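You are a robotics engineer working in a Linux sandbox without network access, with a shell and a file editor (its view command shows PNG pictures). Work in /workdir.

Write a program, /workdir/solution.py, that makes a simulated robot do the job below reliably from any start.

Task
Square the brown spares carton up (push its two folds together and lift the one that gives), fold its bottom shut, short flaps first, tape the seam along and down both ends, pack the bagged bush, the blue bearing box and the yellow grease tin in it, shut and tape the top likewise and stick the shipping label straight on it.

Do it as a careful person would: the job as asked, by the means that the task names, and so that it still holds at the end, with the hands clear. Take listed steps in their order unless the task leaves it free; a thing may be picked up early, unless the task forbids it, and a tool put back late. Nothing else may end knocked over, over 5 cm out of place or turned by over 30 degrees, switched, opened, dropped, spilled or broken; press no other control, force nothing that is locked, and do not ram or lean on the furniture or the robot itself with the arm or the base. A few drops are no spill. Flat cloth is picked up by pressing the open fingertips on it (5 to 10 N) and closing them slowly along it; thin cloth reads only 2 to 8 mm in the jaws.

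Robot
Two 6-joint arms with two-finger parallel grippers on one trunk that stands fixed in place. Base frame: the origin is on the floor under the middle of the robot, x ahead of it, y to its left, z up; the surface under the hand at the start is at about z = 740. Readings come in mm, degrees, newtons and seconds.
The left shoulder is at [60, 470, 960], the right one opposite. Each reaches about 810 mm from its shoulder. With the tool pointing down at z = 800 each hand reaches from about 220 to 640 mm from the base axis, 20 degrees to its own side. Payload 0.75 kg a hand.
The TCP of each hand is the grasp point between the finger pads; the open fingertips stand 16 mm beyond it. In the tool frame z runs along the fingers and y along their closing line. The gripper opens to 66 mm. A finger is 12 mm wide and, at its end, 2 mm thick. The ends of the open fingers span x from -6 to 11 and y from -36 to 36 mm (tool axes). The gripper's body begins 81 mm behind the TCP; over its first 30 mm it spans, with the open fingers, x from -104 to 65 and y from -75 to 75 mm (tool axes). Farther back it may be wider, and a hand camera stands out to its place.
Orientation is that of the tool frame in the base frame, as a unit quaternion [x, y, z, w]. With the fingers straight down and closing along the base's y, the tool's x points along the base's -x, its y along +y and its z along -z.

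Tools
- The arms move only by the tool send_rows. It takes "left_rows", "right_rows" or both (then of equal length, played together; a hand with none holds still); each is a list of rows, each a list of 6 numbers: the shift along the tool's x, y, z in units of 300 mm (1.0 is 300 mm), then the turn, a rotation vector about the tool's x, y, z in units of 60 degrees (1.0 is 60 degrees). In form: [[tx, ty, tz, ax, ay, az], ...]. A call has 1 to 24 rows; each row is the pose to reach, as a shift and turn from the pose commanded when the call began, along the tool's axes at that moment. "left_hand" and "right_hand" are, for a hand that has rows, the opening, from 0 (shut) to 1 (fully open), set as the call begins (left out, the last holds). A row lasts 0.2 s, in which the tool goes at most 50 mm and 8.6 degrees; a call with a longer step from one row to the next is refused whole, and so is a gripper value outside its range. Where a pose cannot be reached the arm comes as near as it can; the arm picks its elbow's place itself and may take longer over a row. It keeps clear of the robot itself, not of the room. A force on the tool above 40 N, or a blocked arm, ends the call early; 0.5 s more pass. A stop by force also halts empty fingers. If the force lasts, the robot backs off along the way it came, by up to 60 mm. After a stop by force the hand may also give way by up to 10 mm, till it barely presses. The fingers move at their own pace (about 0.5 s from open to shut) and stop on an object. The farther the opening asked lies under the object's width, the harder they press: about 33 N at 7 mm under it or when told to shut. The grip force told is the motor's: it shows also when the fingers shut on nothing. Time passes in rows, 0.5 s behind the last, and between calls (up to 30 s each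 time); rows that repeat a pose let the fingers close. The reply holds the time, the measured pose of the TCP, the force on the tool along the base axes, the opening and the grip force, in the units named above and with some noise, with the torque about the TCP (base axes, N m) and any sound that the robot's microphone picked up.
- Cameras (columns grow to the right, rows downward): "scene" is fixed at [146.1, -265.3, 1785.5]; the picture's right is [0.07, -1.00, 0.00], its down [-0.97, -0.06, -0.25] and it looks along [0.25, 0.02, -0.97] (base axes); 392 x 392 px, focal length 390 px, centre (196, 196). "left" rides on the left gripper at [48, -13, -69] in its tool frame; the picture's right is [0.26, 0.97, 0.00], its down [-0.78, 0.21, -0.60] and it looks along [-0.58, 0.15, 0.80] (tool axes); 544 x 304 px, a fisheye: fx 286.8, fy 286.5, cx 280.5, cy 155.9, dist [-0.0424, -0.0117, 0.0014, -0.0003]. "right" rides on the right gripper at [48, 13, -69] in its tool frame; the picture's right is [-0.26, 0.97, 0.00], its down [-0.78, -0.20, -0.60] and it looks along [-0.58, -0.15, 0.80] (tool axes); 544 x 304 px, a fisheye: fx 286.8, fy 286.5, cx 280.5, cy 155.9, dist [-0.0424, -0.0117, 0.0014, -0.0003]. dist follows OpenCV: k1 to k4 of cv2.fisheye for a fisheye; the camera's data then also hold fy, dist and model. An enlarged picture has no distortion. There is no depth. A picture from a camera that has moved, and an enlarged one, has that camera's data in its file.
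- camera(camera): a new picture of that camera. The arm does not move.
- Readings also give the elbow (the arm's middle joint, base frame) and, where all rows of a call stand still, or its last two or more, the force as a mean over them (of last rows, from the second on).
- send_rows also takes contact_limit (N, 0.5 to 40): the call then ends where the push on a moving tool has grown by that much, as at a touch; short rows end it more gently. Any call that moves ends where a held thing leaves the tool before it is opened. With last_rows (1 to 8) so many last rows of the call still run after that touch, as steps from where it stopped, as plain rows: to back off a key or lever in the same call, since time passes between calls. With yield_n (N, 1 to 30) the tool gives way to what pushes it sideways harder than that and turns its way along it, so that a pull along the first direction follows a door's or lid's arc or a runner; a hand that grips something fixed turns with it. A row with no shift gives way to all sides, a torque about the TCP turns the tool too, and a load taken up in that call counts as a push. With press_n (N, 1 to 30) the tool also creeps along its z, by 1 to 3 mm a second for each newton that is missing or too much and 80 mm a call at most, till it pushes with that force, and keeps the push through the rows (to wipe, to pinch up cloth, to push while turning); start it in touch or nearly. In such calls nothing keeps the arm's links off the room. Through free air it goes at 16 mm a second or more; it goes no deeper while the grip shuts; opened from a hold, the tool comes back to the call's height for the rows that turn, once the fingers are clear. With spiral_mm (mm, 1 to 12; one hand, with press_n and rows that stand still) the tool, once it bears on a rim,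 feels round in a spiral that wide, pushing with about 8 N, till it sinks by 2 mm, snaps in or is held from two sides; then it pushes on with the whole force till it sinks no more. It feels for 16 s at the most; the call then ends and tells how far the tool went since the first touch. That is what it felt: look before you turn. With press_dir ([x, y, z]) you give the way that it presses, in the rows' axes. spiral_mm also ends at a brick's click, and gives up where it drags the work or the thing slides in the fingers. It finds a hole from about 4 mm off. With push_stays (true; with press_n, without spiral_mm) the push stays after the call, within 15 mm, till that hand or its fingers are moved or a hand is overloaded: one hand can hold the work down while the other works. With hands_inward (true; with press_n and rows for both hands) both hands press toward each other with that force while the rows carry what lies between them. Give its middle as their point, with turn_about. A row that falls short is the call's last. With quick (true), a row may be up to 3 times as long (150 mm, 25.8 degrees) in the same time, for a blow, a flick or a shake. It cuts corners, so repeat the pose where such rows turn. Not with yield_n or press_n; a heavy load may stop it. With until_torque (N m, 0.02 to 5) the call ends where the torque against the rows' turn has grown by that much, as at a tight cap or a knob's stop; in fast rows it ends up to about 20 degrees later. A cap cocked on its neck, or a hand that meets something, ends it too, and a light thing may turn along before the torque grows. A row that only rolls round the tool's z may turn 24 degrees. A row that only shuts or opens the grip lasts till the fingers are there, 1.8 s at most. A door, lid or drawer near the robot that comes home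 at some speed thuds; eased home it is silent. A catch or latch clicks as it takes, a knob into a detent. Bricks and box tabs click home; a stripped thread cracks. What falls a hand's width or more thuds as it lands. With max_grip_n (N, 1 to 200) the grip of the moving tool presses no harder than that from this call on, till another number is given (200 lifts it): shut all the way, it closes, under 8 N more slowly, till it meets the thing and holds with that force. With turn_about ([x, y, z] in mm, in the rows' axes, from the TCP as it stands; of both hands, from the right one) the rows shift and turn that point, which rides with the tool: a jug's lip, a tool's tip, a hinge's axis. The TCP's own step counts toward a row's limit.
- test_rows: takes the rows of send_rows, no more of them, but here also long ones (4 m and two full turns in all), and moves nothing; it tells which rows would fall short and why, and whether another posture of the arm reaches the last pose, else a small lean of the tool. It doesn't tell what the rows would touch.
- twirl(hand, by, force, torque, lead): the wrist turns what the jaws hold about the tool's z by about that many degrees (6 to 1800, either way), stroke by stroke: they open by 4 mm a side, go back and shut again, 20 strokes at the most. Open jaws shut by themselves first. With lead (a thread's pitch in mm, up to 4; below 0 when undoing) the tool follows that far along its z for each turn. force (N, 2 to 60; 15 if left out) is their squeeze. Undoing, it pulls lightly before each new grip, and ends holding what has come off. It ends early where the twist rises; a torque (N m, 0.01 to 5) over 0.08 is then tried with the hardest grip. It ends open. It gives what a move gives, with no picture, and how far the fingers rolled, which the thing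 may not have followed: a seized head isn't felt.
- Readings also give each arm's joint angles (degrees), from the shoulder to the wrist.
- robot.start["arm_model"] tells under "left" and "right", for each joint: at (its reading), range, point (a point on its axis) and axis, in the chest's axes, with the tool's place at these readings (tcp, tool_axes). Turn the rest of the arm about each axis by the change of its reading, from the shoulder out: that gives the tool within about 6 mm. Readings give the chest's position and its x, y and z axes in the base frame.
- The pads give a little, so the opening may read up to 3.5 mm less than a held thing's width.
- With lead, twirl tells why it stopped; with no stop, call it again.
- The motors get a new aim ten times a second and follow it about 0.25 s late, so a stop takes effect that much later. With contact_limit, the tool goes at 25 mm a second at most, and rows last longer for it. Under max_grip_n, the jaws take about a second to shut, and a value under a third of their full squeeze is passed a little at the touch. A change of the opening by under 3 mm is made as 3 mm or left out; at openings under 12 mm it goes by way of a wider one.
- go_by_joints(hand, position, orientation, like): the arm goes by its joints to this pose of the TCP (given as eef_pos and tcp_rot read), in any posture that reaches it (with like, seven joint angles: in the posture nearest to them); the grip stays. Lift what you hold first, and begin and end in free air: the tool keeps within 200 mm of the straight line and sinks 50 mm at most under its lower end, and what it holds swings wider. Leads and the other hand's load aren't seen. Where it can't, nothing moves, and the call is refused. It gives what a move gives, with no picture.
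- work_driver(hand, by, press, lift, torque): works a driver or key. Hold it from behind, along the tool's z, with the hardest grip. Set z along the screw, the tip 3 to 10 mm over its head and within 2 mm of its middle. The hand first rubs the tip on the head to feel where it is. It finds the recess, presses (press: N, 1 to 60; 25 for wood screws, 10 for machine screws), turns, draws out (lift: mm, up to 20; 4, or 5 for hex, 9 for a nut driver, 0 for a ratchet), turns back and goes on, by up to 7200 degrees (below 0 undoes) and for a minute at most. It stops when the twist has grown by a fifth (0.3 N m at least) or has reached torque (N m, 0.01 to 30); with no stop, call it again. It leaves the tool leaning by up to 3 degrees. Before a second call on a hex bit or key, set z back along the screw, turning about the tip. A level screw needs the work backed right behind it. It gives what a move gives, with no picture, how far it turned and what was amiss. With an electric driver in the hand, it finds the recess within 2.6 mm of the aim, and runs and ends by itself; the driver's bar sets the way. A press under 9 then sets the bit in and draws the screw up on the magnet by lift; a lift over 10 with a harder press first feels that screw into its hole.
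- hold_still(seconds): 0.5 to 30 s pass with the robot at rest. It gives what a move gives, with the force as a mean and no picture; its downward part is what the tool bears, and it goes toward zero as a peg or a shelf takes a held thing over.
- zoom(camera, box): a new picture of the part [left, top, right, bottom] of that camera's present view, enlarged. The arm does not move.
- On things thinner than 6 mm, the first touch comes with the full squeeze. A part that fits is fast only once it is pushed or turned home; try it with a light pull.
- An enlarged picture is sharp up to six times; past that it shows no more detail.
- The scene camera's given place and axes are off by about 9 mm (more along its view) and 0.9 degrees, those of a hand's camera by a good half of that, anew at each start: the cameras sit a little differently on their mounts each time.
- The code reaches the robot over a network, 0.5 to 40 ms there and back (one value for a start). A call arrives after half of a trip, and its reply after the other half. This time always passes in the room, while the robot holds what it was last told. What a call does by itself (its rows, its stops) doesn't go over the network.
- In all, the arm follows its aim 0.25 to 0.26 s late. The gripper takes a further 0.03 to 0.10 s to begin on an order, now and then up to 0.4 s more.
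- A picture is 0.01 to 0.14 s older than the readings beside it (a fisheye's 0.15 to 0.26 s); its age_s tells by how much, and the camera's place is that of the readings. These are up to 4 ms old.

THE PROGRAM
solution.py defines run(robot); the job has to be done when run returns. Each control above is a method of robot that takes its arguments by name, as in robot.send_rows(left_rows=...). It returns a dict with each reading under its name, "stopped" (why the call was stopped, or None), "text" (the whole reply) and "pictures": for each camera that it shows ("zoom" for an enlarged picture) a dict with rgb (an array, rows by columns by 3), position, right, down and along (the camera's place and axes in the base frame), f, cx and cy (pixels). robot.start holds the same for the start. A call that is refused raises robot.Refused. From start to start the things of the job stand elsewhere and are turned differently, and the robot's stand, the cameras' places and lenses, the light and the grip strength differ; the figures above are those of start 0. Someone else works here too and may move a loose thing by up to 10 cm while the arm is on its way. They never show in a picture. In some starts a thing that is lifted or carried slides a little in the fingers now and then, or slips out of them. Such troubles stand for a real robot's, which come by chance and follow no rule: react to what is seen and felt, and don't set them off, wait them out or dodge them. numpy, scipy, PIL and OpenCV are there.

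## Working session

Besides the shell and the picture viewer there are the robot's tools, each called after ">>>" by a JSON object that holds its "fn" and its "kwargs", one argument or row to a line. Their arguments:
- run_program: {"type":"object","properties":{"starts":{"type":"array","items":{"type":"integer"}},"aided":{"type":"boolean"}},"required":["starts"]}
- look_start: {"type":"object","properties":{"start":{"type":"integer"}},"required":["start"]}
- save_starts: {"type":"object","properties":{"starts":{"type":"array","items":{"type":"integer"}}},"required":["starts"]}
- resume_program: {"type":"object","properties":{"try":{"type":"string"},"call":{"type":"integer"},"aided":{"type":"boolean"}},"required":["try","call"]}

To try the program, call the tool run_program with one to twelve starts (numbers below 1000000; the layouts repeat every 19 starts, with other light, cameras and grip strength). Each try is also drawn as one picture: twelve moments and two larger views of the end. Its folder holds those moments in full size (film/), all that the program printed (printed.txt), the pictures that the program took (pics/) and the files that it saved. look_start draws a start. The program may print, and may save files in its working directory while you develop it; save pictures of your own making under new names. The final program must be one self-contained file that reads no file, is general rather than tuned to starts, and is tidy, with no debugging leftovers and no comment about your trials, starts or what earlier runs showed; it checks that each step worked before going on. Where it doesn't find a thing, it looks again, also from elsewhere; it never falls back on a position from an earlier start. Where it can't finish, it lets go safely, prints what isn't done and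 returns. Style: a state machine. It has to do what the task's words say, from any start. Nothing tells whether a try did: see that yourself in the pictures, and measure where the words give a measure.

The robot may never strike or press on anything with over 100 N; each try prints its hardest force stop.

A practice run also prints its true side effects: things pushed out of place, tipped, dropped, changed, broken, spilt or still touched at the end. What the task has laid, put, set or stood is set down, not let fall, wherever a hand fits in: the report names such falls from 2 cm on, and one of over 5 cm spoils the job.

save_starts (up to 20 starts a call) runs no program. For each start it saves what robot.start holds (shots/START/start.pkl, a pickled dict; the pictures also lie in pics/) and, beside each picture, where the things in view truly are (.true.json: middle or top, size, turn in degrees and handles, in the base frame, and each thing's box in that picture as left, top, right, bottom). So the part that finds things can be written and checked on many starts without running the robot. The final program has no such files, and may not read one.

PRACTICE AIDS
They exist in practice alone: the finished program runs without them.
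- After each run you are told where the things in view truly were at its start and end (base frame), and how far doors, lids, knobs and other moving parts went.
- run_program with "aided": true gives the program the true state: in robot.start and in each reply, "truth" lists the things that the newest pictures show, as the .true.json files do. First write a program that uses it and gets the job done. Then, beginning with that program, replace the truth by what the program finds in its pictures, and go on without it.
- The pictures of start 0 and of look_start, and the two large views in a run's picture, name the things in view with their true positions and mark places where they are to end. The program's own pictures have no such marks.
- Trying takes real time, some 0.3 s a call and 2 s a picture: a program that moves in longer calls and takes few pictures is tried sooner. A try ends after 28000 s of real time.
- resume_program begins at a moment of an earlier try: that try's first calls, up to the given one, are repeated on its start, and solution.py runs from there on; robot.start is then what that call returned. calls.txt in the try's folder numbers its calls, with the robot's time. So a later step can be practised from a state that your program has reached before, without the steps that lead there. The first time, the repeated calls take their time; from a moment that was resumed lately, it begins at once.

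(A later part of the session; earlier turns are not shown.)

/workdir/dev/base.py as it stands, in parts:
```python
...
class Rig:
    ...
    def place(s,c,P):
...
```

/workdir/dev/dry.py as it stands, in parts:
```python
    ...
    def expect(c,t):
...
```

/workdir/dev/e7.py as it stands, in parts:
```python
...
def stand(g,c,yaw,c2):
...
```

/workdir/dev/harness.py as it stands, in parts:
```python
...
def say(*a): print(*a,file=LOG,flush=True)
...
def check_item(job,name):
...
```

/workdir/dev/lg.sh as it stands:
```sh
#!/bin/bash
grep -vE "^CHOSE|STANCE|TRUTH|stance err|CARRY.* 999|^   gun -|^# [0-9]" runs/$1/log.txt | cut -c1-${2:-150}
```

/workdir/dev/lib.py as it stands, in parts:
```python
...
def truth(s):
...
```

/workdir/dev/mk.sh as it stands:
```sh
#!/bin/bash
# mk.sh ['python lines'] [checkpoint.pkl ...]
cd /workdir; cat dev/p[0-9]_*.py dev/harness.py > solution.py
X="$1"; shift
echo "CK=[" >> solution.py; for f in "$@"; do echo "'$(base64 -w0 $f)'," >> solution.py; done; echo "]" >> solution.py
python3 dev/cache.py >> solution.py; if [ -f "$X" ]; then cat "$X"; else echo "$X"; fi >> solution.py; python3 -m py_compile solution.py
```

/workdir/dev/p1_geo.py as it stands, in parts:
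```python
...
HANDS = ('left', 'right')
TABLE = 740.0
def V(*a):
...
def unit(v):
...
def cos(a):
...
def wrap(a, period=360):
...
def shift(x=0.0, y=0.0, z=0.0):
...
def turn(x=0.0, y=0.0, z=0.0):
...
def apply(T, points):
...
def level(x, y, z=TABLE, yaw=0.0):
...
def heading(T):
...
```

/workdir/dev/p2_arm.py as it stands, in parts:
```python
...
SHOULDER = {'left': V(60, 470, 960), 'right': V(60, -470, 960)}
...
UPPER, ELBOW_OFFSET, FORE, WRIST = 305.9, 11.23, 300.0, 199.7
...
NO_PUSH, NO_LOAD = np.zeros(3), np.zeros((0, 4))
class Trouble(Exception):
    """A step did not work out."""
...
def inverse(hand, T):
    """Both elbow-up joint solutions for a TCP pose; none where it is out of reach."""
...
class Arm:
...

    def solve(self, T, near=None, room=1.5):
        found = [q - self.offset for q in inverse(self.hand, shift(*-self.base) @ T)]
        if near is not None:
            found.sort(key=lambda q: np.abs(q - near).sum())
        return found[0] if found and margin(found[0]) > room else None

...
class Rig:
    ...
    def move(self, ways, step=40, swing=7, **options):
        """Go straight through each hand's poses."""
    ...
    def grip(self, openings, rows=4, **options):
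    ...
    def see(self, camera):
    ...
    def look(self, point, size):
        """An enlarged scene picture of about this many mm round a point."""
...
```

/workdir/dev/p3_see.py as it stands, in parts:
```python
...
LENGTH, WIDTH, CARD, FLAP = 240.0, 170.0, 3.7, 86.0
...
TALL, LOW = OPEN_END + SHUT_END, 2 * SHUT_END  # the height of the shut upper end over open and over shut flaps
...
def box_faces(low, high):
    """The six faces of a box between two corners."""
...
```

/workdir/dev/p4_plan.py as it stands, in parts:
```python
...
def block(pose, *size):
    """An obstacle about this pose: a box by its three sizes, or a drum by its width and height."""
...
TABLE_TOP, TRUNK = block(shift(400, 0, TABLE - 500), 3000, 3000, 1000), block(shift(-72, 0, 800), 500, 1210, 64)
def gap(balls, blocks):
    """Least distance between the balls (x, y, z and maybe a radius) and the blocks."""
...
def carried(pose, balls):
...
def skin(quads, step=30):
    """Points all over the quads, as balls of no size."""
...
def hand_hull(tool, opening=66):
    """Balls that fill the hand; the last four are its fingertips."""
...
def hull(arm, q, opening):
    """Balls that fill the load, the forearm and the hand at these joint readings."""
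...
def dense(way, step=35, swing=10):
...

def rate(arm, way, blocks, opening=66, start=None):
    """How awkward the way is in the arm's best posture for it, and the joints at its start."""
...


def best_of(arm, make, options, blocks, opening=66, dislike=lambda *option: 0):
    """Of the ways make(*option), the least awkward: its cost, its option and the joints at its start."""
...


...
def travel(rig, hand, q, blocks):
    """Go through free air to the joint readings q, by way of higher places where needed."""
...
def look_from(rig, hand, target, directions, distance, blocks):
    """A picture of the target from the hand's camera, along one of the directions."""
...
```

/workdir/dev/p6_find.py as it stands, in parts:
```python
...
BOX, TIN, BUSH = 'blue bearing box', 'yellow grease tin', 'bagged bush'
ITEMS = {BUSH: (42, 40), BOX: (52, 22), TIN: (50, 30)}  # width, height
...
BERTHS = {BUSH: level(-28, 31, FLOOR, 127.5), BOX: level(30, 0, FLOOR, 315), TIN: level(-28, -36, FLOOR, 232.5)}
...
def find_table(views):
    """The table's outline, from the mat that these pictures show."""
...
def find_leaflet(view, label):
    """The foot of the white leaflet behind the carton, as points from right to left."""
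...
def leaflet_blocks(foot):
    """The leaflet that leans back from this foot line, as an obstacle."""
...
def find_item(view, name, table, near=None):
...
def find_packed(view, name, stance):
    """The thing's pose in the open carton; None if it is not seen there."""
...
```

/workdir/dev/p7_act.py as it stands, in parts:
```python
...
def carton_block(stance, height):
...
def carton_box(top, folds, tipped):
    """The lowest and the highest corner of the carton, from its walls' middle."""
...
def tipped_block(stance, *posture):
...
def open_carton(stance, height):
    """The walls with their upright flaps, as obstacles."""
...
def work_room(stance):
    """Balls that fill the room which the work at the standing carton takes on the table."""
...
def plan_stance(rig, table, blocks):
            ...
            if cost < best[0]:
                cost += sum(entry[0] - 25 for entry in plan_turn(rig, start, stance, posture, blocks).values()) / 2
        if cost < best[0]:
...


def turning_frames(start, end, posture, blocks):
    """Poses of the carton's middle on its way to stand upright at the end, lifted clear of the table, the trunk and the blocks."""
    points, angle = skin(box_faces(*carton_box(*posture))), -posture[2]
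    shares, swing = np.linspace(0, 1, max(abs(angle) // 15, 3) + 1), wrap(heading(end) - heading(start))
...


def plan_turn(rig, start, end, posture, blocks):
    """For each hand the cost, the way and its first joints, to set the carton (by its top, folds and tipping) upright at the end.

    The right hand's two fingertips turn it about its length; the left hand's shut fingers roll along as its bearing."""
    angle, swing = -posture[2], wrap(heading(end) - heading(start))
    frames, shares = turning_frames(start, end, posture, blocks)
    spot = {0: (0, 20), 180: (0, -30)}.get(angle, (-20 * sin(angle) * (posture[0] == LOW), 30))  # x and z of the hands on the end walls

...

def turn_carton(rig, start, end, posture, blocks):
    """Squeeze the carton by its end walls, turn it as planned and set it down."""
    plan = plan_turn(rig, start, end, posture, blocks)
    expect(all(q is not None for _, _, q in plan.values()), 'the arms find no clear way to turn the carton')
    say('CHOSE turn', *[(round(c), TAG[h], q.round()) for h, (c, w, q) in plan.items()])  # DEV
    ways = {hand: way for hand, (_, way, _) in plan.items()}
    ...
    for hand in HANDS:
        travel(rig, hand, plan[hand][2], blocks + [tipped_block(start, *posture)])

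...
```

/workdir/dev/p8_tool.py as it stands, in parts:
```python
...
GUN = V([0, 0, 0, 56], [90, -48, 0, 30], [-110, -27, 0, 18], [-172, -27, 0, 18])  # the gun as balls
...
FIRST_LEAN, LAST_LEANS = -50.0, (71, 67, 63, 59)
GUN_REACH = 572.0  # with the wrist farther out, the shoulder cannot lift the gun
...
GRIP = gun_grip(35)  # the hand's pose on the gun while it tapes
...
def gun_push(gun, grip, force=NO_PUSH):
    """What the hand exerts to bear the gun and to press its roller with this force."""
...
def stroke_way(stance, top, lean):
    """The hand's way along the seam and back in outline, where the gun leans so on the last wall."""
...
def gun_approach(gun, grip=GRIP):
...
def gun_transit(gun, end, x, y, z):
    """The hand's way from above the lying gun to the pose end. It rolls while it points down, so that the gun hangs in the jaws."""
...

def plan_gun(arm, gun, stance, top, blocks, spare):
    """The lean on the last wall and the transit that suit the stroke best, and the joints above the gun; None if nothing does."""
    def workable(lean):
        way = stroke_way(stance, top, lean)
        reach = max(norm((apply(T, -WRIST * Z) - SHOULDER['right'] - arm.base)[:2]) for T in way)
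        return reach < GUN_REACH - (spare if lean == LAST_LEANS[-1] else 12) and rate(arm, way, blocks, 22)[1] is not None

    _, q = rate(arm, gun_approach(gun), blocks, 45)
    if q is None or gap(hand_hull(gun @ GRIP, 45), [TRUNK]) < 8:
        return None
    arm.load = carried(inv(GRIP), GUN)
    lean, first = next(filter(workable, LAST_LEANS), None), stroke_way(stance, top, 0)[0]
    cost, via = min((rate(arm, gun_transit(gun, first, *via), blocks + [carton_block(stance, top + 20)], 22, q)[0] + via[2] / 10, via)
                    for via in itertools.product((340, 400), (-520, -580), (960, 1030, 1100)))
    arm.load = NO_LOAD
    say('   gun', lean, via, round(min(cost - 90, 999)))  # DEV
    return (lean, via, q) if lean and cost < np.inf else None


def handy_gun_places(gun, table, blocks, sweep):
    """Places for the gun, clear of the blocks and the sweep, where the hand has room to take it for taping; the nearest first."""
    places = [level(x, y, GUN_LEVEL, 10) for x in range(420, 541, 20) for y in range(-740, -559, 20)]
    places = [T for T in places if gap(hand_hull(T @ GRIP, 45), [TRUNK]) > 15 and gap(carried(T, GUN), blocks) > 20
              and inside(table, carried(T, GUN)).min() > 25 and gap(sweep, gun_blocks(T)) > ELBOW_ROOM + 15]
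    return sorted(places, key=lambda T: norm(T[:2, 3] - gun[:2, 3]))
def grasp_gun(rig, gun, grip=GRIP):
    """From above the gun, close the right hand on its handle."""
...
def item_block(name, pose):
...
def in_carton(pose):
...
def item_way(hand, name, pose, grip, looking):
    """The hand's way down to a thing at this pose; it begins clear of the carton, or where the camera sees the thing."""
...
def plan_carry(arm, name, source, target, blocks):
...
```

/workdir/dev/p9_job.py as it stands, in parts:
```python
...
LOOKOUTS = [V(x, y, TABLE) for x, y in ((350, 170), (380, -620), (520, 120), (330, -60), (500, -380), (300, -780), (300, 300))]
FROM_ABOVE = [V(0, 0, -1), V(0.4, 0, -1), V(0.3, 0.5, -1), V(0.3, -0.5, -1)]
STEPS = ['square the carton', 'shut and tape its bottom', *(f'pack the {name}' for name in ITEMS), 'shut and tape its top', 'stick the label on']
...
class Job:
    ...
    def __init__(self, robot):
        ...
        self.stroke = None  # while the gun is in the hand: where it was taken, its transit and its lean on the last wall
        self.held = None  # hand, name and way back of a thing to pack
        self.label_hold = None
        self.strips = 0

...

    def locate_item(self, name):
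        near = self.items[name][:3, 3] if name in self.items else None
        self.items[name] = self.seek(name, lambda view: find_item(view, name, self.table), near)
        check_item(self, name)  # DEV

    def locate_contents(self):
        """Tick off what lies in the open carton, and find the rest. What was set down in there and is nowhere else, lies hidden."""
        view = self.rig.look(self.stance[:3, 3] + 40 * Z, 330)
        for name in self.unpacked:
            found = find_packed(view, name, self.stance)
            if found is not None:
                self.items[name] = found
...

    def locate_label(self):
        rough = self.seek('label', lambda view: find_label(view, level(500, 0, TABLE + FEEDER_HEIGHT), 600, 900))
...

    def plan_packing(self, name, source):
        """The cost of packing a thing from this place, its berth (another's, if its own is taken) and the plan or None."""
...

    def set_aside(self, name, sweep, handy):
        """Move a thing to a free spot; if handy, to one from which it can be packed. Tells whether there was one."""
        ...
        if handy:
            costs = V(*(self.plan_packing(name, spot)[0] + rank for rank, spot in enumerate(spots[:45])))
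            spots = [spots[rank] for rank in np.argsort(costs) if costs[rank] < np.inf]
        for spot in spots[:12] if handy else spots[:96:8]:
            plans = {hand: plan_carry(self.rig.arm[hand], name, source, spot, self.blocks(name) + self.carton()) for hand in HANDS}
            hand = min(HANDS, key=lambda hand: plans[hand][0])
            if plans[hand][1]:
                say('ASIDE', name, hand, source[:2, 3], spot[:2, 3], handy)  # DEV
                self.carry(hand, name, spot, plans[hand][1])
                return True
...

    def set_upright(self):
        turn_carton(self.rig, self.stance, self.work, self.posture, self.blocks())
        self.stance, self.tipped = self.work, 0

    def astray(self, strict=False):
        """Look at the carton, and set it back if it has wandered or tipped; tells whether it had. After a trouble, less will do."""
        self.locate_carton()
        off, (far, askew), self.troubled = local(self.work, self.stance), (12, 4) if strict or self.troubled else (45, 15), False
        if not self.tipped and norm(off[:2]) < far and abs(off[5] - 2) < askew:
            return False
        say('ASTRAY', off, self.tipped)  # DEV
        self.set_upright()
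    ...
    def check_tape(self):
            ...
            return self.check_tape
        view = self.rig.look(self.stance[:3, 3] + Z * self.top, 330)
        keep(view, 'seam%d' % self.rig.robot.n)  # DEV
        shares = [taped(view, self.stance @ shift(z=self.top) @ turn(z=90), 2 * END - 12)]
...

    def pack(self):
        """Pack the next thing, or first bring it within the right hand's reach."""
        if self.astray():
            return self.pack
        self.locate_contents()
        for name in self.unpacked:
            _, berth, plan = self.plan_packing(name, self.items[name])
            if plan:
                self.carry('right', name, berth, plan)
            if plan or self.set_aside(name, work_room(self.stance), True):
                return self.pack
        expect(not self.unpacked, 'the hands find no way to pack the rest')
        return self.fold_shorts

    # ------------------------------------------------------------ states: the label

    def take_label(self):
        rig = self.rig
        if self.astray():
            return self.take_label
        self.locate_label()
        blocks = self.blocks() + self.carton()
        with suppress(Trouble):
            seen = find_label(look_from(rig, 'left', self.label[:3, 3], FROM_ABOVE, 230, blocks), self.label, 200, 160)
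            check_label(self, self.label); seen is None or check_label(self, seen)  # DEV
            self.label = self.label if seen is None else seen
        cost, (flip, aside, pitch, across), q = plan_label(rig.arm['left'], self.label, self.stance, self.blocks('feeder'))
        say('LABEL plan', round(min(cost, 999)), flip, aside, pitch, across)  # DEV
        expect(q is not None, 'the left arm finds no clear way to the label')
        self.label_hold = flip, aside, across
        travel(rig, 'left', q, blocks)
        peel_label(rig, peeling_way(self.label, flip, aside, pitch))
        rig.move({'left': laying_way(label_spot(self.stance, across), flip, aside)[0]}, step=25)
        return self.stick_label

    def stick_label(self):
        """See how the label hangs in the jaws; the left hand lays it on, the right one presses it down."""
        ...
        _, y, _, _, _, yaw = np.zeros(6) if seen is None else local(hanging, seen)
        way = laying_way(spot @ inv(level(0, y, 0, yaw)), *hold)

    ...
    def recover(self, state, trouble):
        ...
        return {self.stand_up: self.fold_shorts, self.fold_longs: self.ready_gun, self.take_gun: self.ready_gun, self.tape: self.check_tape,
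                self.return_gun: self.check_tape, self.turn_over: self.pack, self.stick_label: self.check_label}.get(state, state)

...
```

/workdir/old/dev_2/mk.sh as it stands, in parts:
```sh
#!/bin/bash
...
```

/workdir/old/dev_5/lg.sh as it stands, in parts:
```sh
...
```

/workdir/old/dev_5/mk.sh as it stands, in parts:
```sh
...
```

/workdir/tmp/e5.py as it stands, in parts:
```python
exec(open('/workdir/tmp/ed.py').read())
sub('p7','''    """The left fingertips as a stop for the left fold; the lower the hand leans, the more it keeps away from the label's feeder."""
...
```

View /workdir/tmp/a.png

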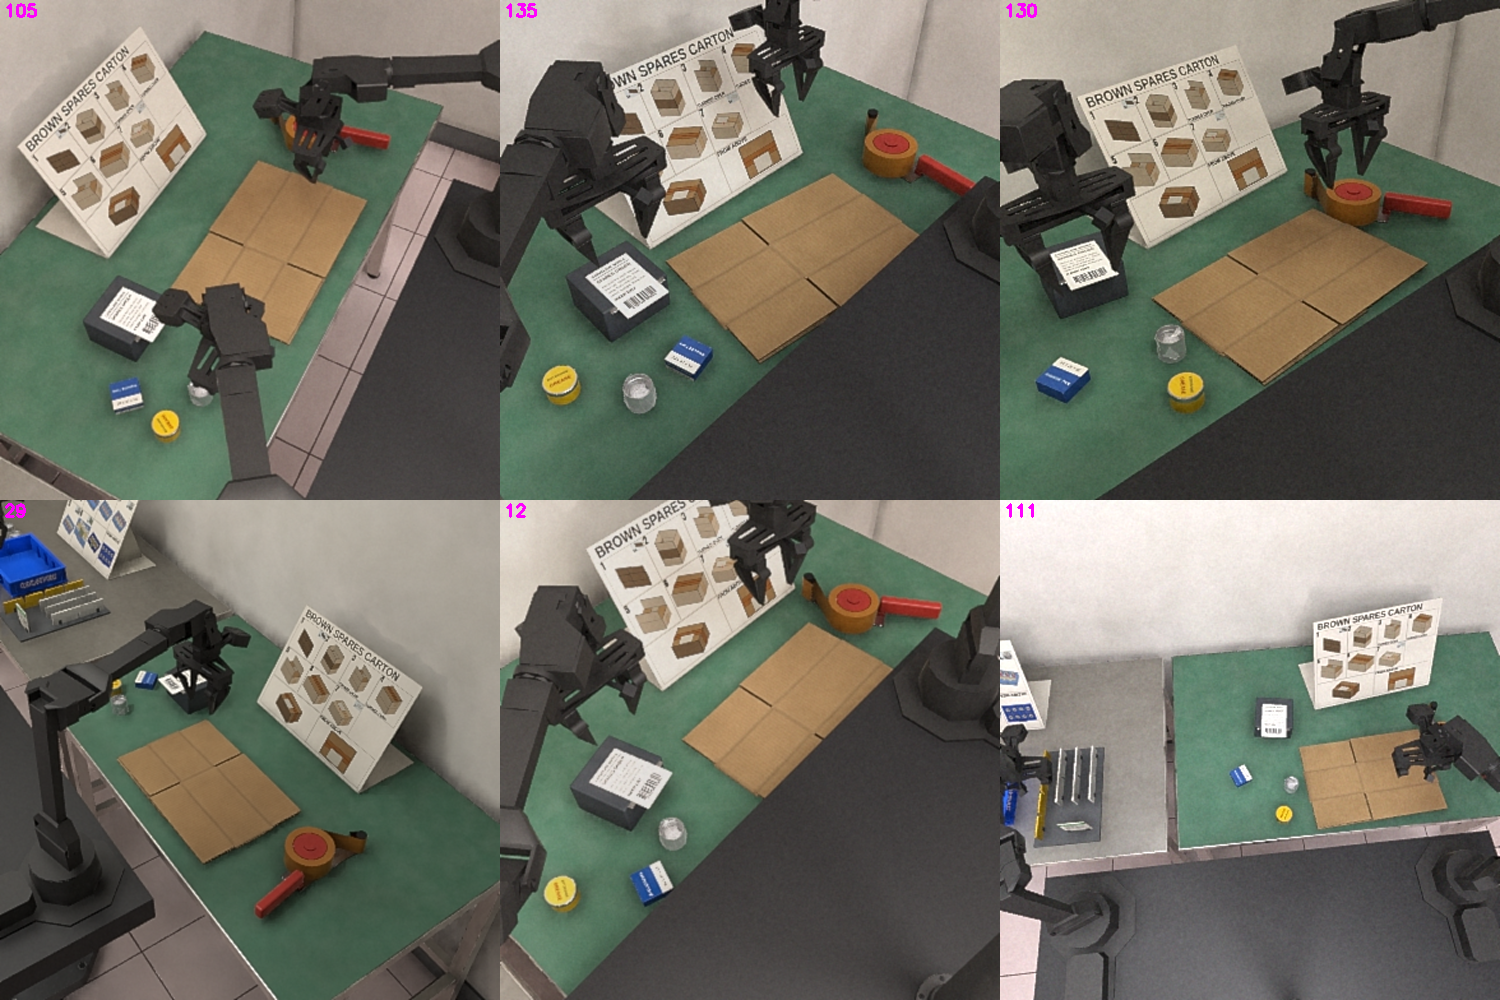

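```bash
cd /workdir && cat tmp/ed.py && cat > tmp/f1.py <<'E'
exec(open('/workdir/tmp/ed.py').read())
# postures / follow
sub('p2','''    def solve(self, T, near=None, room=1.5):
        found = [q - self.offset for q in inverse(self.hand, shift(*-self.base) @ T)]
        if near is not None:
            found.sort(key=lambda q: np.abs(q - near).sum())
        return''','''    def postures(self, T):
        return [q - self.offset for q in inverse(self.hand, shift(*-self.base) @ T)]

    def solve(self, T, near, room=1.5):
        found = sorted(self.postures(T), key=lambda q: np.abs(q - near).sum())
        return''')
between('p4','def rate(','def best_of','''def follow(arm, way, start):
    """The joints all along the way; None where the arm falls short."""
    path = [start]
    for T in dense(way):
        path.append(arm.solve(T, path[-1], 4))
        if path[-1] is None:
            return None
    return np.array(path[1:])


def rate(arm, way, blocks, opening=66, start=None):
    """How awkward the way is in the arm's best posture for it, and the joints at its start."""
    best = np.inf, None
    for path in (follow(arm, way, q) for q in (arm.postures(way[0]) if start is None else [start])):
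        if path is not None:
            balls = np.array([hull(arm, q, opening) for q in path])
            room = min(gap(balls.reshape(-1, 4), [TRUNK, *blocks]), gap(balls[:, len(arm.load):-4].reshape(-1, 4), [TABLE_TOP]))
            jolt = np.abs(np.diff(path, axis=0)).max(initial=0)
            cost = (2 * jolt + 2 * max(0, 25 - np.abs(path[:, 4]).min()) + max(0, 20 - min(map(margin, path)))
                    + 2 * max(0, 32 - path[:, 2].min()) + 0.05 * np.abs(path[:, 3:]).mean(0).sum() + 4 * max(0, 20 - room))
            if room > 0 and jolt < 60 and cost < best[0]:
                best = cost, path[0]
    return best


''')
between('p8','def plan_gun(','def handy_gun_places','''def plan_gun(arm, gun, stance, top, blocks, spare):
    """The lean on the last wall and the transit that suit the stroke best, and the joints above the gun; None if nothing does."""
    def transit(via):
        return gun_transit(gun, stroke_way(stance, top, 0)[0], *via)

    def workable(lean):
        way = stroke_way(stance, top, lean)
        reach = max(norm((apply(T, -WRIST * Z) - SHOULDER['right'] - arm.base)[:2]) for T in way)
        return (reach < GUN_REACH - (spare if lean == LAST_LEANS[-1] else 12)
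                and rate(arm, way, blocks, 22, follow(arm, transit(via), q)[-1])[1] is not None)

    starts = [q for q in arm.postures(gun_approach(gun)[0]) if rate(arm, gun_approach(gun), blocks, 45, q)[1] is not None]
    if not starts or gap(hand_hull(gun @ GRIP, 45), [TRUNK]) < 8:
        return None
    arm.load = carried(inv(GRIP), GUN)
    cost, via, q = min(((rate(arm, transit(via), blocks + [carton_block(stance, top + 20)], 22, q)[0] + via[2] / 10, via, q) for q in starts
                        for via in itertools.product((340, 400), (-520, -580), (960, 1030, 1100))), key=lambda entry: entry[0])
    lean = cost < np.inf and next(filter(workable, LAST_LEANS), None)
    arm.load = NO_LOAD
    say('   gun', lean, via, round(min(cost - 90, 999)), q.round())  # DEV
    return (lean, via, q) if lean else None


''')
# turning with an angle
sub('p7','''                cost += sum(entry[0] - 25 for entry in plan_turn(rig, start, stance, posture, blocks).values()) / 2''',
'''                cost += sum(entry[0] - 25 for entry in plan_turn(rig, start, stance, posture, -posture[2], blocks).values()) / 2''')
sub('p7','''def turning_frames(start, end, posture, blocks):
    """Poses of the carton's middle on its way to stand upright at the end, lifted clear of the table, the trunk and the blocks."""
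    points, angle = skin(box_faces(*carton_box(*posture))), -posture[2]''','''def turning_frames(start, end, posture, angle, blocks):
    """Poses of the carton's middle on its way to the end, lifted clear of the table, the trunk and the blocks."""
    points = skin(box_faces(*carton_box(*posture)))''')
sub('p7','''def plan_turn(rig, start, end, posture, blocks):
    """For each hand the cost, the way and its first joints, to set the carton (by its top, folds and tipping) upright at the end.
''','''def plan_turn(rig, start, end, posture, angle, blocks):
    """For each hand the cost, the way and its first joints, to bring the carton (by its top, folds and tipping) to the end, tipped by the angle.
''')
sub('p7','''    angle, swing = -posture[2], wrap(heading(end) - heading(start))
    frames, shares = turning_frames(start, end, posture, blocks)''','''    swing = wrap(heading(end) - heading(start))
    frames, shares = turning_frames(start, end, posture, angle, blocks)''')
sub('p7','''def turn_carton(rig, start, end, posture, blocks):
    """Squeeze the carton by its end walls, turn it as planned and set it down."""
    plan = plan_turn(rig, start, end, posture, blocks)
    expect(all(q is not None for _, _, q in plan.values()), 'the arms find no clear way to turn the carton')
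''','''def turn_carton(rig, start, end, plan, blocks):
    """Squeeze the carton by its end walls, turn it as planned and set it down."""
''')
sub('p7','blocks + [tipped_block(start, *posture)])','blocks)')
between('p9','    def set_upright(self):','    def astray','''    def set_upright(self):
        """Stand the carton upright where it should stand. If the hands cannot turn it over on the way, only carry it there."""
        for angle in (180, 0) if self.tipped == -180 else (-self.tipped,):
            plan = plan_turn(self.rig, self.stance, self.work, self.posture, angle, self.blocks())
            if all(q is not None for _, _, q in plan.values()):
                turn_carton(self.rig, self.stance, self.work, plan, self.blocks() + self.carton())
                self.stance, self.tipped = self.work, self.tipped + angle
                return
        raise Trouble('the arms find no clear way to turn the carton')

''')
# items
between('p9','    def locate_item(self, name):','    def locate_label','''    def locate_item(self, name):
        def find(view):
            """A thing that the carton hides in part would seem to stand elsewhere."""
            pose = find_item(view, name, self.table)
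            sight = pose is not None and np.linspace(pose[:3, 3], view.pose[:3, 3], 80)
            return pose if pose is not None and gap(sight[sight[:, 2] > TABLE + 100], self.carton()) > 20 else None

        self.items[name] = self.seek(name, find, self.items[name][:3, 3] if name in self.items else None)
        check_item(self, name)  # DEV

''')
between('p9','    def plan_packing(','    def set_aside','''    def plan_move(self, hand, name, source, target):
        stance = self.work if self.stance is None else self.stance
        carton = open_carton(stance, LOW + FLAP - CARD) if in_carton(target) else self.carton()
        return plan_carry(self.rig.arm[hand], name, source, target, self.blocks(name) + carton)

    def berth(self, name):
        """The thing's place in the carton; another's, if its own is taken."""
        stance = self.work if self.stance is None else self.stance
        packed = [item_block(*item) for item in self.items.items() if in_carton(item[1])]
        return max((stance @ BERTHS[other] for other in (name, *ITEMS)), key=lambda T: min(gap(T[None, :3, 3] + 10 * Z, packed), 20))

    def close_in(self, hand, name, target):
        """Go and look at a thing from close by, until the hand has a way that puts it right between the jaws; that way and the plan."""
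        rig, arm = self.rig, self.rig.arm[hand]
        for _ in range(3):
            source = self.items[name]
            _, plan = self.plan_move(hand, name, source, target)
            expect(plan, f'the {hand} hand finds no way to move the {name}')
            pick, above = plan[0]
            travel(rig, hand, above, self.blocks() + self.carton())
            rig.grip({hand: 66}, 2)
            seen = find_item(rig.see(hand), name, self.table, source)
            self.items[name] = seen = source if seen is None else seen
            check_item(self, name)  # DEV
            off, across, askew = (seen - source)[:3, 3], (source @ pick)[:3, 1], (name == BOX) * wrap(heading(seen) - heading(source), 90)
            way = item_way(hand, name, shift(*across * (off @ across)) @ source @ turn(z=askew), pick, True)
            if norm(off) < 14 and abs(askew) < 15 and follow(arm, way, above) is not None:
                return way, plan
        raise Trouble(f'the {name} is not where it seems to be')

    def carry(self, hand, name, target):
        way, (_, (put, over)) = self.close_in(hand, name, target)
        self.held = hand, name, way
        grasp_item(self.rig, hand, name, way)
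        travel(self.rig, hand, over, self.blocks(name) + self.carton())
        release_item(self.rig, hand, name, item_way(hand, name, target, put, False))
        self.held, self.items[name] = None, target

''')
sub('p9','''self.plan_packing(name, spot)[0] + rank''','''self.plan_move('right', name, spot, self.berth(name))[0] + rank''')
sub('p9','''            plans = {hand: plan_carry(self.rig.arm[hand], name, source, spot, self.blocks(name) + self.carton()) for hand in HANDS}
            hand = min(HANDS, key=lambda hand: plans[hand][0])
            if plans[hand][1]:
''','''            cost, hand = min((self.plan_move(hand, name, source, spot)[0], hand) for hand in HANDS)
            if cost < np.inf:
''')
sub('p9','self.carry(hand, name, spot, plans[hand][1])','self.carry(hand, name, spot)')
between('p9','    def pack(self):','    # ------------------------------------------------------------ states: the label','''    def pack(self):
        """Pack the next thing, or first bring it within the right hand's reach."""
        if self.astray():
            return self.pack
        for name in self.unpacked:
            self.locate_item(name)
        for name in self.unpacked:
            if self.plan_move('right', name, self.items[name], self.berth(name))[1]:
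                self.packing = name
                self.carry('right', name, self.berth(name))
                return self.check_packed
            if self.set_aside(name, work_room(self.stance), True):
                return self.pack
        expect(not self.unpacked, 'the hands find no way to pack the rest')
        return self.fold_shorts

    def check_packed(self):
        """Look down into the carton. A thing that was set down in there and is nowhere else, lies hidden."""
        name, self.packing = self.packing, None
        if name is None:
            return self.pack
        view = look_from(self.rig, 'right', self.stance[:3, 3] + 20 * Z, STEEP, 360, self.blocks() + self.carton())
        found = find_packed(view, name, self.stance)
        say('   PACKED', name, found is not None)  # DEV
        if found is not None:
            self.items[name] = found
            check_item(self, name)  # DEV
        elif in_carton(self.items[name]):
            self.park()
            with suppress(Trouble):
                self.locate_item(name)
        if in_carton(self.items[name]):
            self.finish(f'pack the {name}')
        return self.pack

''')
sub('p9','self.turn_over: self.pack, self.stick_label: self.check_label}','self.turn_over: self.pack, self.pack: self.check_packed,\n                self.stick_label: self.check_label}')
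sub('p9','''        self.held = None  # hand, name and way back of a thing to pack
''','''        self.held = None  # hand, name and way back of a thing to pack
        self.packing = None  # the thing that was last taken toward the carton
''')
sub('p9','''FROM_ABOVE = [''','''STEEP = [V(0, 0, -1), V(0.15, 0.1, -1)]
FROM_ABOVE = [''')
# seam seen from above
sub('p9','''        view = self.rig.look(self.stance[:3, 3] + Z * self.top, 330)
''','''        seam = self.stance[:3, 3] + Z * self.top
        view = self.rig.look(seam, 330)
        if unit(view.pose[:3, 3] - seam)[2] < cos(35):
            view = look_from(self.rig, 'right', seam, FROM_ABOVE, 330, self.blocks() + self.carton())
''')
# label dead band
sub('p9','''        way = laying_way(spot @ inv(level(0, y, 0, yaw)), *hold)''','''        way = laying_way(spot @ inv(level(0, y * (abs(y) > 8), 0, yaw * (abs(yaw) > 4.5))), *hold)''')
E
python3 tmp/f1.py && grep -n "\.solve(" dev/p*.py | cut -c1-150; grep -n "plan_turn\|turn_carton\|locate_contents\|plan_packing\|find_packed" dev/*.py | grep -v "^dev/[et][0-9]" | cut -c1-140
```

```text
def sub(f,a,b,n=1):
    p='/workdir/dev/'+f; import glob; p=glob.glob(p+'*.py')[0]; s=open(p).read()
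    assert s.count(a)>=1,('missing',f,a[:70]); assert n!=1 or s.count(a)==1,('many',f,a[:70]); open(p,'w').write(s.replace(a,b))
def between(f,a,b,new):
    p='/workdir/dev/'+f; import glob; p=glob.glob(p+'*.py')[0]; s=open(p).read()
    i=s.index(a); j=s.index(b,i) if b else len(s); open(p,'w').write(s[:i]+new+s[j:])
dev/p2_arm.py:186:                    q = self.arm[hand].solve(T, paths[hand][-1])
dev/p3_see.py:164:            change = np.linalg.solve(H, J.T @ (weight * e) + x)
dev/p4_plan.py:71:        path.append(arm.solve(T, path[-1], 4))
dev/p4_plan.py:121:    return arm.solve(PARK[arm.hand], V(0, 0, 90, 0, 90, 0))
dev/p5_cal.py:69:        out = [v, np.linalg.solve(np.linalg.cholesky(scene[2]),
dev/p5_cal.py:94:        q = arm.solve(T, room=8)
dev/dry.py:51:        find_label=lambda v,f,*a:Lb if abs(f[2,3]-815)<1 else f,find_tube=lambda v,p,a:V(*p,85),find_stance=stance,find_packed
dev/p6_find.py:103:def find_packed(view, name, stance):
dev/p7_act.py:264:                cost += sum(entry[0] - 25 for entry in plan_turn(rig, start, stance, posture, -posture[2], blocks).values(
dev/p7_act.py:287:def plan_turn(rig, start, end, posture, angle, blocks):
dev/p7_act.py:322:def turn_carton(rig, start, end, plan, blocks):
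dev/p9_job.py:190:            plan = plan_turn(self.rig, self.stance, self.work, self.posture, angle, self.blocks())
dev/p9_job.py:192:                turn_carton(self.rig, self.stance, self.work, plan, self.blocks() + self.carton())
dev/p9_job.py:435:        found = find_packed(view, name, self.stance)
dev/stscan.py:36:    return ' '.join(['room %3d'%room,'up',cost(2,turn_carton,level(340,-245,TABLE,0),st,(OPEN_END,BACK,BACK),90,(0,30),bl),
```

```bash
cd /workdir && cat > tmp/f2.py <<'E'
exec(open('/workdir/tmp/ed.py').read())
sub('p2','''    def solve(self, T, near, room=1.5):
        found = sorted(self.postures(T), key=lambda q: np.abs(q - near).sum())
''','''    def solve(self, T, near=None, room=1.5):
        found = sorted(self.postures(T), key=lambda q: 0 if near is None else np.abs(q - near).sum())
''')
sub('p9','''                self.packing = name
''','')
sub('p9','''        self.held = hand, name, way
        grasp_item''','''        self.held, self.moved = (hand, name, way), name
        grasp_item''')
sub('p9','''        self.packing = None  # the thing that was last taken toward the carton
''','''        self.moved = None  # the thing that was last taken
''')
sub('p9','''        name, self.packing = self.packing, None
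        if name is None:
''','''        name = self.moved
        if name not in self.unpacked:
''')
E
python3 tmp/f2.py; sed -n 35,75p dev/dry.py
```

```text
    J=ns['Job']; ex=ns['expect']
    def expect(c,t):
        if any(w in t for w in('reach','clear way','no room','suits','no way')): ex(c,t)
    def drag(rig,place,goal,blocks,f=ns['drag_flat']): goal=f(rig,place,goal,blocks); W['place']=goal+V(2,-2,0.5); return goal
    def carry(s,hand,name,target,plan,f=J.carry): f(s,hand,name,target,plan); W[name]=target
    def release_gun(rig,gun,grip=GRIP,f=ns['release_gun']): f(rig,gun,grip); W['gun']=gun
    def pop(rig,flat,f=ns['pop_open']):
        with suppress(Trouble): f(rig,flat)
        return flat@shift(y=8)
    def crease(rig,stance,*a,f=ns['crease_short_flap']): f(rig,stance,*a); W['drift']=level(4,-2,0,2.5)
    def stance(v,guess,top,folds,tipped): return guess@W.pop('drift',np.eye(4)),tipped
    def table(views):
        return V([W['edge'],-900],[W['edge']+650,-900],[W['edge']+650,max(280,*[W[n][1,3]+50 for n in ITEMS])],[W['edge'],max(280,*[W[n][1,3]+50 for n in ITEMS])])
    W['edge']=W['place'][0]-190
    ns.update(expect=expect,drag_flat=drag,release_gun=release_gun,pop_open=pop,crease_short_flap=crease,PICS=False,CACHE=False,CK=[],calibrate=lambda *a:None,find_table=table,flat_carton=lambda v:W['place'],
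        find_leaflet=lambda v,l:[apply(LF,V(-96,y,0))[:2] for y in range(-180,181,60)],find_gun=lambda v,t:W['gun'],find_item=lambda v,n,*a,**k:W[n],gun_in_hand=lambda v,t,g:g,
        find_label=lambda v,f,*a:Lb if abs(f[2,3]-815)<1 else f,find_tube=lambda v,p,a:V(*p,85),find_stance=stance,find_packed=lambda v,n,s:W[n] if in_carton(W[n]) else None,spot_red=lambda v,t:apply(W['gun'],GUN_MIDDLE),taped=lambda *a:1,save=lambda *a:None)
    J.carry=carry; ns['Stroke'].felt=lambda s,side:5.2
    exec(open('/workdir/dev/drypatch.py').read(),ns,dict(W=W))
    m=Mock(); ns['run'](m); ns['LOG'].close(); L=open('log.txt').read().splitlines()
    keys=('CHOSE drag','ASTRAY','LABEL plan','WHY','TROUBLE','END','PLAN','ASIDE','BIG','STANCE plan','Trace','  File','NUDGE')
    return '\n'.join(['---- %d'%S]+[l[:200] for l in L if (verbose and not l.startswith('#')) or l.startswith(keys) or 'Error' in l])
if __name__=='__main__':
    from multiprocessing import Pool
    import io,contextlib
    Ss=list(range(19)) if sys.argv[1]=='all' else [int(s) for s in sys.argv[1].split(',')]
    sys.stdout.flush(); out=sys.stdout; sys.stdout=open(os.devnull,'w')
    with Pool(2,maxtasksperchild=1) as p:
        for r in p.starmap(go,[(S,len(sys.argv)>2) for S in Ss],1): print(r,file=out,flush=True)
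```

```bash
cd /workdir && sed -i 's/def carry(s,hand,name,target,plan,f=J.carry): f(s,hand,name,target,plan)/def carry(s,hand,name,target,f=J.carry): f(s,hand,name,target)/' dev/dry.py && cat > tmp/x2.py <<'E'
def gt(job):
    t=job.rig.robot.truth.get('red tape gun'); say('  TRUE',{k:t.get(k) for k in('centre','yaw','tilt','handles','foot_top_z','size','axis','up')}); return t
def around(job,p,dirs):
    for d in dirs:
        try: look_from(job.rig,'right',p,[d],350,job.blocks('gun')+job.carton()+[block(shift(*p),260,260,200)]); say('view',job.rig.robot.n,d); gt(job)
        except Trouble as e: say('no',d,e)
def ready_gun(job):
    p=V(536,-589,780)
    job.park(); job.rig.look(p,400); gt(job)
    around(job,p,[V(0,0,-1),V(0.4,0,-1),V(0.3,0.9,-1),V(0.3,-0.9,-1),V(0.3,0.5,-1),V(0.3,-0.5,-1)])
Job.ready_gun=ready_gun
E
dev/mk.sh tmp/x2.py runs/075_start37/ck_591_ready_gun.pkl; (timeout 560 python3 dev/dry.py 10,11,12 | cut -c1-170)
```

```text
---- 10
STANCE plan [ 400. -180.] 32 88
PLAN [ 470. -245.    0.] -> [ 420. -215.   10.] 0 room, cost (17, 189)
CHOSE drag [ 420. -215.   10.] (206, (-70, 75, 54, -65, 1)) (13, (0, -190, 0, 0, 1))
STANCE plan [ 400. -180.] 32 88
PLAN [ 422.  -217.    10.5] -> [ 422.  -217.    10.5] 5 room, cost (24, 87)
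Traceback (most recent call last):
  File "solution.py", line 2587, in run
  File "solution.py", line 2616, in ready_gun
  File "solution.py", line 2609, in gt
AttributeError: 'NoneType' object has no attribute 'get'
END t 158 calls 111 ['shut and tape its bottom', 'pack the bagged bush', 'pack the blue bearing box', 'pack the yellow grease tin', 'shut and tape its top', 'stick the la
---- 11
STANCE plan [ 400. -180.] 32 62
PLAN [ 453. -194.    1.] -> [ 380. -195.    1.] 40 room, cost (26, 140)
CHOSE drag [ 380. -195.    1.] (16, (0, -85.0, 0, 0, 1))
STANCE plan [ 400. -180.] 32 62
PLAN [ 382.  -197.     1.5] -> [ 382.  -197.     1.5] 35 room, cost (31, 75)
Traceback (most recent call last):
  File "solution.py", line 2587, in run
  File "solution.py", line 2616, in ready_gun
  File "solution.py", line 2609, in gt
AttributeError: 'NoneType' object has no attribute 'get'
END t 152 calls 110 ['shut and tape its bottom', 'pack the bagged bush', 'pack the blue bearing box', 'pack the yellow grease tin', 'shut and tape its top', 'stick the la
---- 12
STANCE plan [ 325. -215.] 21 109
PLAN [ 278. -240.    1.] -> [ 320. -255.    1.] 40 room, cost (0, 270)
NUDGE [ 368.4 -603.9] 31 -> [ 420. -680.] 10
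STANCE plan [ 325. -215.] 21 108
PLAN [ 278. -240.    1.] -> [ 320. -255.    1.] 40 room, cost (0, 220)
CHOSE drag [ 320. -255.    1.] (18, (0, -85.0, 0, 0, 1))
STANCE plan [ 325. -215.] 21 108
PLAN [ 322.  -257.     1.5] -> [ 322.  -257.     1.5] 40 room, cost (7, 146)
Traceback (most recent call last):
  File "solution.py", line 2587, in run
  File "solution.py", line 2616, in ready_gun
  File "solution.py", line 2609, in gt
AttributeError: 'NoneType' object has no attribute 'get'
END t 170 calls 128 ['shut and tape its bottom', 'pack the bagged bush', 'pack the blue bearing box', 'pack the yellow grease tin', 'shut and tape its top', 'stick the la
```

>>> {"fn": "resume_program", "kwargs": {
  "try": "075_start37",
  "call": 591,
  "aided": true
}}

```text
start 37: the program ran to its end; ended at 941 s after 20 calls; force stops 0; side effects: none; picture: runs/080_start37/film.png
truly, at the start (base frame, mm): brown spares carton middle [380.0, -111.0, 742.0], turned -80.0 degrees; bagged bush middle [367.0, 85.0, 760.0], turned -115.0 degrees; brown spares carton inside top [336.0, -118.0, 828.0], turned -80.0 degrees; blue bearing box middle [273.0, 157.0, 751.0], turned -152.0 degrees; yellow grease tin middle [394.0, 191.0, 755.0], turned 133.0 degrees; shipping label middle [535.0, 135.0, 815.0], turned -120.0 degrees; label feeder middle [558.0, 122.0, 777.0], turned -120.0 degrees; brown spares carton left bottom flap middle [285.0, -92.0, 749.0], turned to 0.0 degrees (shut 90.0, open 0.0); brown spares carton front bottom flap middle [288.0, -127.0, 742.0], turned to 0.0 degrees (shut 90.0, open 0.0); brown spares carton left wall middle [374.0, -76.0, 749.0], turned to 2.0 degrees (shut 90.0, open 0.0); brown spares carton left top flap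 middle [462.0, -60.0, 749.0], turned to 0.0 degrees (shut 90.0, open 0.0); brown spares carton front top flap middle [472.0, -94.0, 742.0], turned to 0.0 degrees (shut 90.0, open 0.0); brown spares carton back bottom flap middle [318.0, -294.0, 752.0], turned to 0.0 degrees (shut 90.0, open 0.0); brown spares carton back wall middle [410.0, -278.0, 752.0], turned to 178.0 degrees (shut 90.0, open 0.0); brown spares carton back top flap middle [503.0, -261.0, 752.0], turned to 0.0 degrees (shut 90.0, open 0.0)
truly, at the end (base frame, mm): brown spares carton middle [497.0, -354.0, 787.0], turned 146.0 degrees; bagged bush middle [525.0, -323.0, 765.0], turned 56.0 degrees; brown spares carton inside top [552.0, -273.0, 785.0], turned 146.0 degrees; blue bearing box middle [377.0, -181.0, 751.0], turned 162.0 degrees; yellow grease tin middle [337.0, -230.0, 755.0], turned -11.0 degrees; shipping label middle [535.0, 135.0, 815.0], turned -120.0 degrees; brown spares carton left top flap middle [618.0, -389.0, 906.0], turned to -0.3 degrees (shut 90.0, open 0.0); brown spares carton front top flap middle [503.0, -345.0, 860.0], turned to 76.5 degrees (shut 90.0, open 0.0); brown spares carton back top flap middle [556.0, -256.0, 947.0], turned to 1.5 degrees (shut 90.0, open 0.0); brown spares carton right top flap middle [416.0, -252.0, 906.0], turned to 1.1 degrees (shut 90.0, open 0.0); brown spares carton left wall middle [640.0, -356.0, 825.0], turned to 88.0 degrees (shut 90.0, open 0.0); red tape gun middle [400.0, -638.0, 769.0], turned 12.0 degrees; brown spares carton back wall middle [580.0, -221.0, 863.0], turned to 92.0 degrees (shut 90.0, open 0.0); brown spares carton left bottom flap middle [615.0, -316.0, 782.0], turned to 89.1 degrees (shut 90.0,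 open 0.0); brown spares carton right wall middle [438.0, -219.0, 825.0], turned to 88.0 degrees (shut 90.0, open 0.0); brown spares carton front bottom flap middle [534.0, -300.0, 742.0], turned to 64.1 degrees (shut 90.0, open 0.0)
truly, parts that move: brown spares carton left bottom flap turns from 90 (shut) to 0 (open) degrees: 0 at the start, 0 to 172 on the way, 89.1 at the end; brown spares carton front bottom flap turns from 90 (shut) to 0 (open) degrees: 0 at the start, -0.3 to 90.3 on the way, 64.1 at the end; brown spares carton left wall turns from 90 (shut) to 0 (open) degrees: 2 at the start, 2 to 135.1 on the way, 88 at the end; brown spares carton left top flap turns from 90 (shut) to 0 (open) degrees: 0 at the start, -0.4 to 0.8 on the way, -0.3 at the end; brown spares carton front top flap turns from 90 (shut) to 0 (open) degrees: 0 at the start, -0.4 to 130.9 on the way, 76.5 at the end; brown spares carton back bottom flap turns from 90 (shut) to 0 (open) degrees: 0 at the start, -0.7 to 90.3 on the way, 52.1 at the end; brown spares carton back wall turns from 90 (shut) to 0 (open) degrees: 178 at the start, 45 to 178 on the way, 92 at the end; brown spares carton back top flap turns from 90 (shut) to 0 (open) degrees: 0 at the start, -2.4 to 6.7 on the way, 1.5 at the end
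Not done: shut and tape its top; stick the label on
```

```bash
cd /workdir && cat runs/080_start37/log.txt | cut -c1-200 | head -20; ls runs | tail -5; dev/lg.sh 075_start37 150 | grep -n "TROUBLE\|STOP\|==" | sed -n '18,60p'
```

```text
resumed ready_gun 591 1.6
== ready_gun #591 t 0
  TRUE {'centre': [400.0, -638.0, 769.0], 'yaw': 12.0, 'tilt': 0, 'handles': [[312.0, -674.0, 769.0]], 'foot_top_z': [740.0, 798.0], 'size': [307.0, 125.0, 58.0], 'axis': None, 'up': None}
CHOSE right look_from.make [ 0.  0.  0. -1.] 9 [-26.  29.  54.  23.  99.  65.]
view 595 [ 0.  0. -1.]
  TRUE {'centre': [400.0, -638.0, 769.0], 'yaw': 12.0, 'tilt': 0, 'handles': [[312.0, -674.0, 769.0]], 'foot_top_z': [740.0, 798.0], 'size': [307.0, 125.0, 58.0], 'axis': None, 'up': None}
CHOSE right look_from.make [60.   0.4  0.  -1. ] 6 [-28.  11.  83.  20.  89.  -6.]
view 598 [ 0.4  0.  -1. ]
  TRUE {'centre': [400.0, -638.0, 769.0], 'yaw': 12.0, 'tilt': 0, 'handles': [[312.0, -674.0, 769.0]], 'foot_top_z': [740.0, 798.0], 'size': [307.0, 125.0, 58.0], 'axis': None, 'up': None}
CHOSE right look_from.make [300.    0.3   0.9  -1. ] 12 [-56.  39.  67.  56.  95.  84.]
view 601 [ 0.3  0.9 -1. ]
  TRUE {'centre': [400.0, -638.0, 769.0], 'yaw': 12.0, 'tilt': 0, 'handles': [[312.0, -674.0, 769.0]], 'foot_top_z': [740.0, 798.0], 'size': [307.0, 125.0, 58.0], 'axis': None, 'up': None}
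CHOSE right look_from.make [120.    0.3  -0.9  -1. ] 7 [ 23.  34.  69. -35. 106.  -6.]
view 605 [ 0.3 -0.9 -1. ]
  TRUE {'centre': [400.0, -638.0, 769.0], 'yaw': 12.0, 'tilt': 0, 'handles': [[312.0, -674.0, 769.0]], 'foot_top_z': [740.0, 798.0], 'size': [307.0, 125.0, 58.0], 'axis': None, 'up': None}
CHOSE right look_from.make [ 0.   0.3  0.5 -1. ] 10 [-51.  34.  66.  50. 101.  40.]
view 608 [ 0.3  0.5 -1. ]
  TRUE {'centre': [400.0, -638.0, 769.0], 'yaw': 12.0, 'tilt': 0, 'handles': [[312.0, -674.0, 769.0]], 'foot_top_z': [740.0, 798.0], 'size': [307.0, 125.0, 58.0], 'axis': None, 'up': None}
CHOSE right look_from.make [90.   0.3 -0.5 -1. ] 6 [  6.  17.  77. -14.  93.  10.]
view 611 [ 0.3 -0.5 -1. ]
075_start34
075_start36
075_start37
076_start36
080_start37
88:== return_gun #276 t 466
90:== check_tape #288 t 494
92:== turn_over #298 t 508
97:== pack #310 t 534
105:== pack #336 t 570
137:== pack #356 t 594
144:== pack #379 t 623
188:== pack #399 t 647
194:== pack #420 t 677
196:== fold_shorts #423 t 680
199:== crease_shorts #431 t 692
201:  STOP #439 stopped in row 2 (right hand): the held thing left the tool; the commanded pose is now the measured one
204:  STOP #448 stopped in row 2 (right hand): the held thing left the tool; the commanded pose is now the measured one
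206:== ready_gun #450 t 726
209:== fold_longs #455 t 732
223:== take_gun #475 t 765
227:  STOP #488 stopped in row 9 (right hand): the held thing left the tool; the commanded pose is now the measured one
228:TROUBLE take_gun stopped in row 9 (right hand): the held thing left the tool; the commanded pose is now the measured one | order:253 < play:307 < move
229:== ready_gun #493 t 805
235:== ready_gun #504 t 822
236:TROUBLE ready_gun the tape gun is not to be made out | locate_gun:2035 < ready_gun:2212
237:== ready_gun #528 t 858
238:TROUBLE ready_gun the tape gun is not to be made out | locate_gun:2035 < ready_gun:2212
239:== ready_gun #549 t 887
240:TROUBLE ready_gun the tape gun is not to be made out | locate_gun:2035 < ready_gun:2212
241:== ready_gun #570 t 916
242:TROUBLE ready_gun the tape gun is not to be made out | locate_gun:2035 < ready_gun:2212
243:== ready_gun #591 t 945
244:TROUBLE ready_gun the tape gun is not to be made out | locate_gun:2035 < ready_gun:2212
```

```bash
cd /workdir && cat dev/cache.py | head -20; cat > tmp/x3.py <<'E'
def gt(job):
    t=job.rig.robot.truth.get('red tape gun'); say('  TRUE',{k:t.get(k) for k in('centre','yaw','tilt','handles','foot_top_z')}); return t
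def around(job,p,dirs):
    for d in dirs:
        try: look_from(job.rig,'right',p,[d],360,job.blocks('gun')+job.carton()+[block(shift(*p),260,260,200)]); say('view',job.rig.robot.n,d)
        except Trouble as e: say('no',d,e)
def drop(job):
    rig=job.rig; rng=np.random.default_rng(int(abs(job.place[0]*100)))
    st=level(355,-185,TABLE,29); job.top=[TALL,LOW][rng.integers(2)]
    plan=job.plan_taping(job.gun,st,0)
    if not plan:
        job.set_gun_handy(st,work_room(st)); job.locate_gun(); plan=job.plan_taping(job.gun,st,0)
    lean,via,above=plan
    travel(rig,'right',above,job.blocks()+job.carton())
    way=dense(gun_transit(job.gun,stroke_way(st,job.top,lean)[0],*via),20,6); k=int(len(way)*rng.uniform(0.1,0.95))
    grasp_gun(rig,job.gun)
    rig.move({'right':way[:k]},step=25,swing=6.5,push={'right':gun_push(way[k]@inv(GRIP),GRIP)})
    say('DROP',k,len(way),(way[k]@inv(GRIP)).round(2)[:3].tolist())
    with suppress(Trouble): rig.move({'right':way[k:k+3]},step=25,swing=6.5,grip={'right':66})
    rig.arm['right'].load=NO_LOAD; job.gun_home,job.gun=job.gun,None
    job.park(); rig.see('scene'); t=gt(job)
    return job.inspect
def inspect(job):
    t=gt(job); p=V(*t['centre']); job.rig.look(p,400)
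    around(job,p,[V(0,0,-1),V(0.4,0,-1),V(0.3,0.8,-1),V(0.3,-0.8,-1)]); gt(job)
def survey(job):
    job.park()
    views = [job.rig.see(camera) for camera in ('scene', *HANDS)]
    job.table = find_table(views); job.locate_label(); job.leaflet = leaflet_blocks(find_leaflet(views[0], job.label)); job.locate_flat()
    if not job.calibrated: return job.calibrate
    job.locate_gun()
    return job.drop
Job.survey=survey; Job.drop=drop; Job.inspect=inspect
E
dev/mk.sh tmp/x3.py; ls runs/*/cal.pkl | sed 's/.*start//; s/\/.*//' | sort -n | uniq | tr '\n' ' '
```

```text
import glob,pickle,base64,numpy as np,os
K={}
for f in sorted(glob.glob('/workdir/runs/009_*/ck_cal.pkl')):
    S=int(f.split('start')[1].split('/')[0]); n,g,st=pickle.load(open(f,'rb')); s0=pickle.load(open(f'/workdir/shots/{S}/start.pkl','rb'))
    K[S]=(np.r_[s0['left_eef_pos'],s0['right_eef_pos']],S,{h:(a[2]['offset'],a[2]['mount'],a[2]['base']) for h,a in g['arm'].items()},g['scene_mount'],st['place'])
for f in sorted(glob.glob('/workdir/runs/*/cal.pkl')):
    S=int(f.split('start')[1].split('/')[0]); sig,a,sm,p=pickle.load(open(f,'rb')); K[S]=(sig,S,a,sm,p)
print("KNOWN='%s'"%base64.b64encode(pickle.dumps(list(K.values()))).decode())
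0 1 2 3 4 5 6 7 8 9 10 11 12 13 14 15 16 17 18 20 21 22 29 30 31 32 34 36 37 
```

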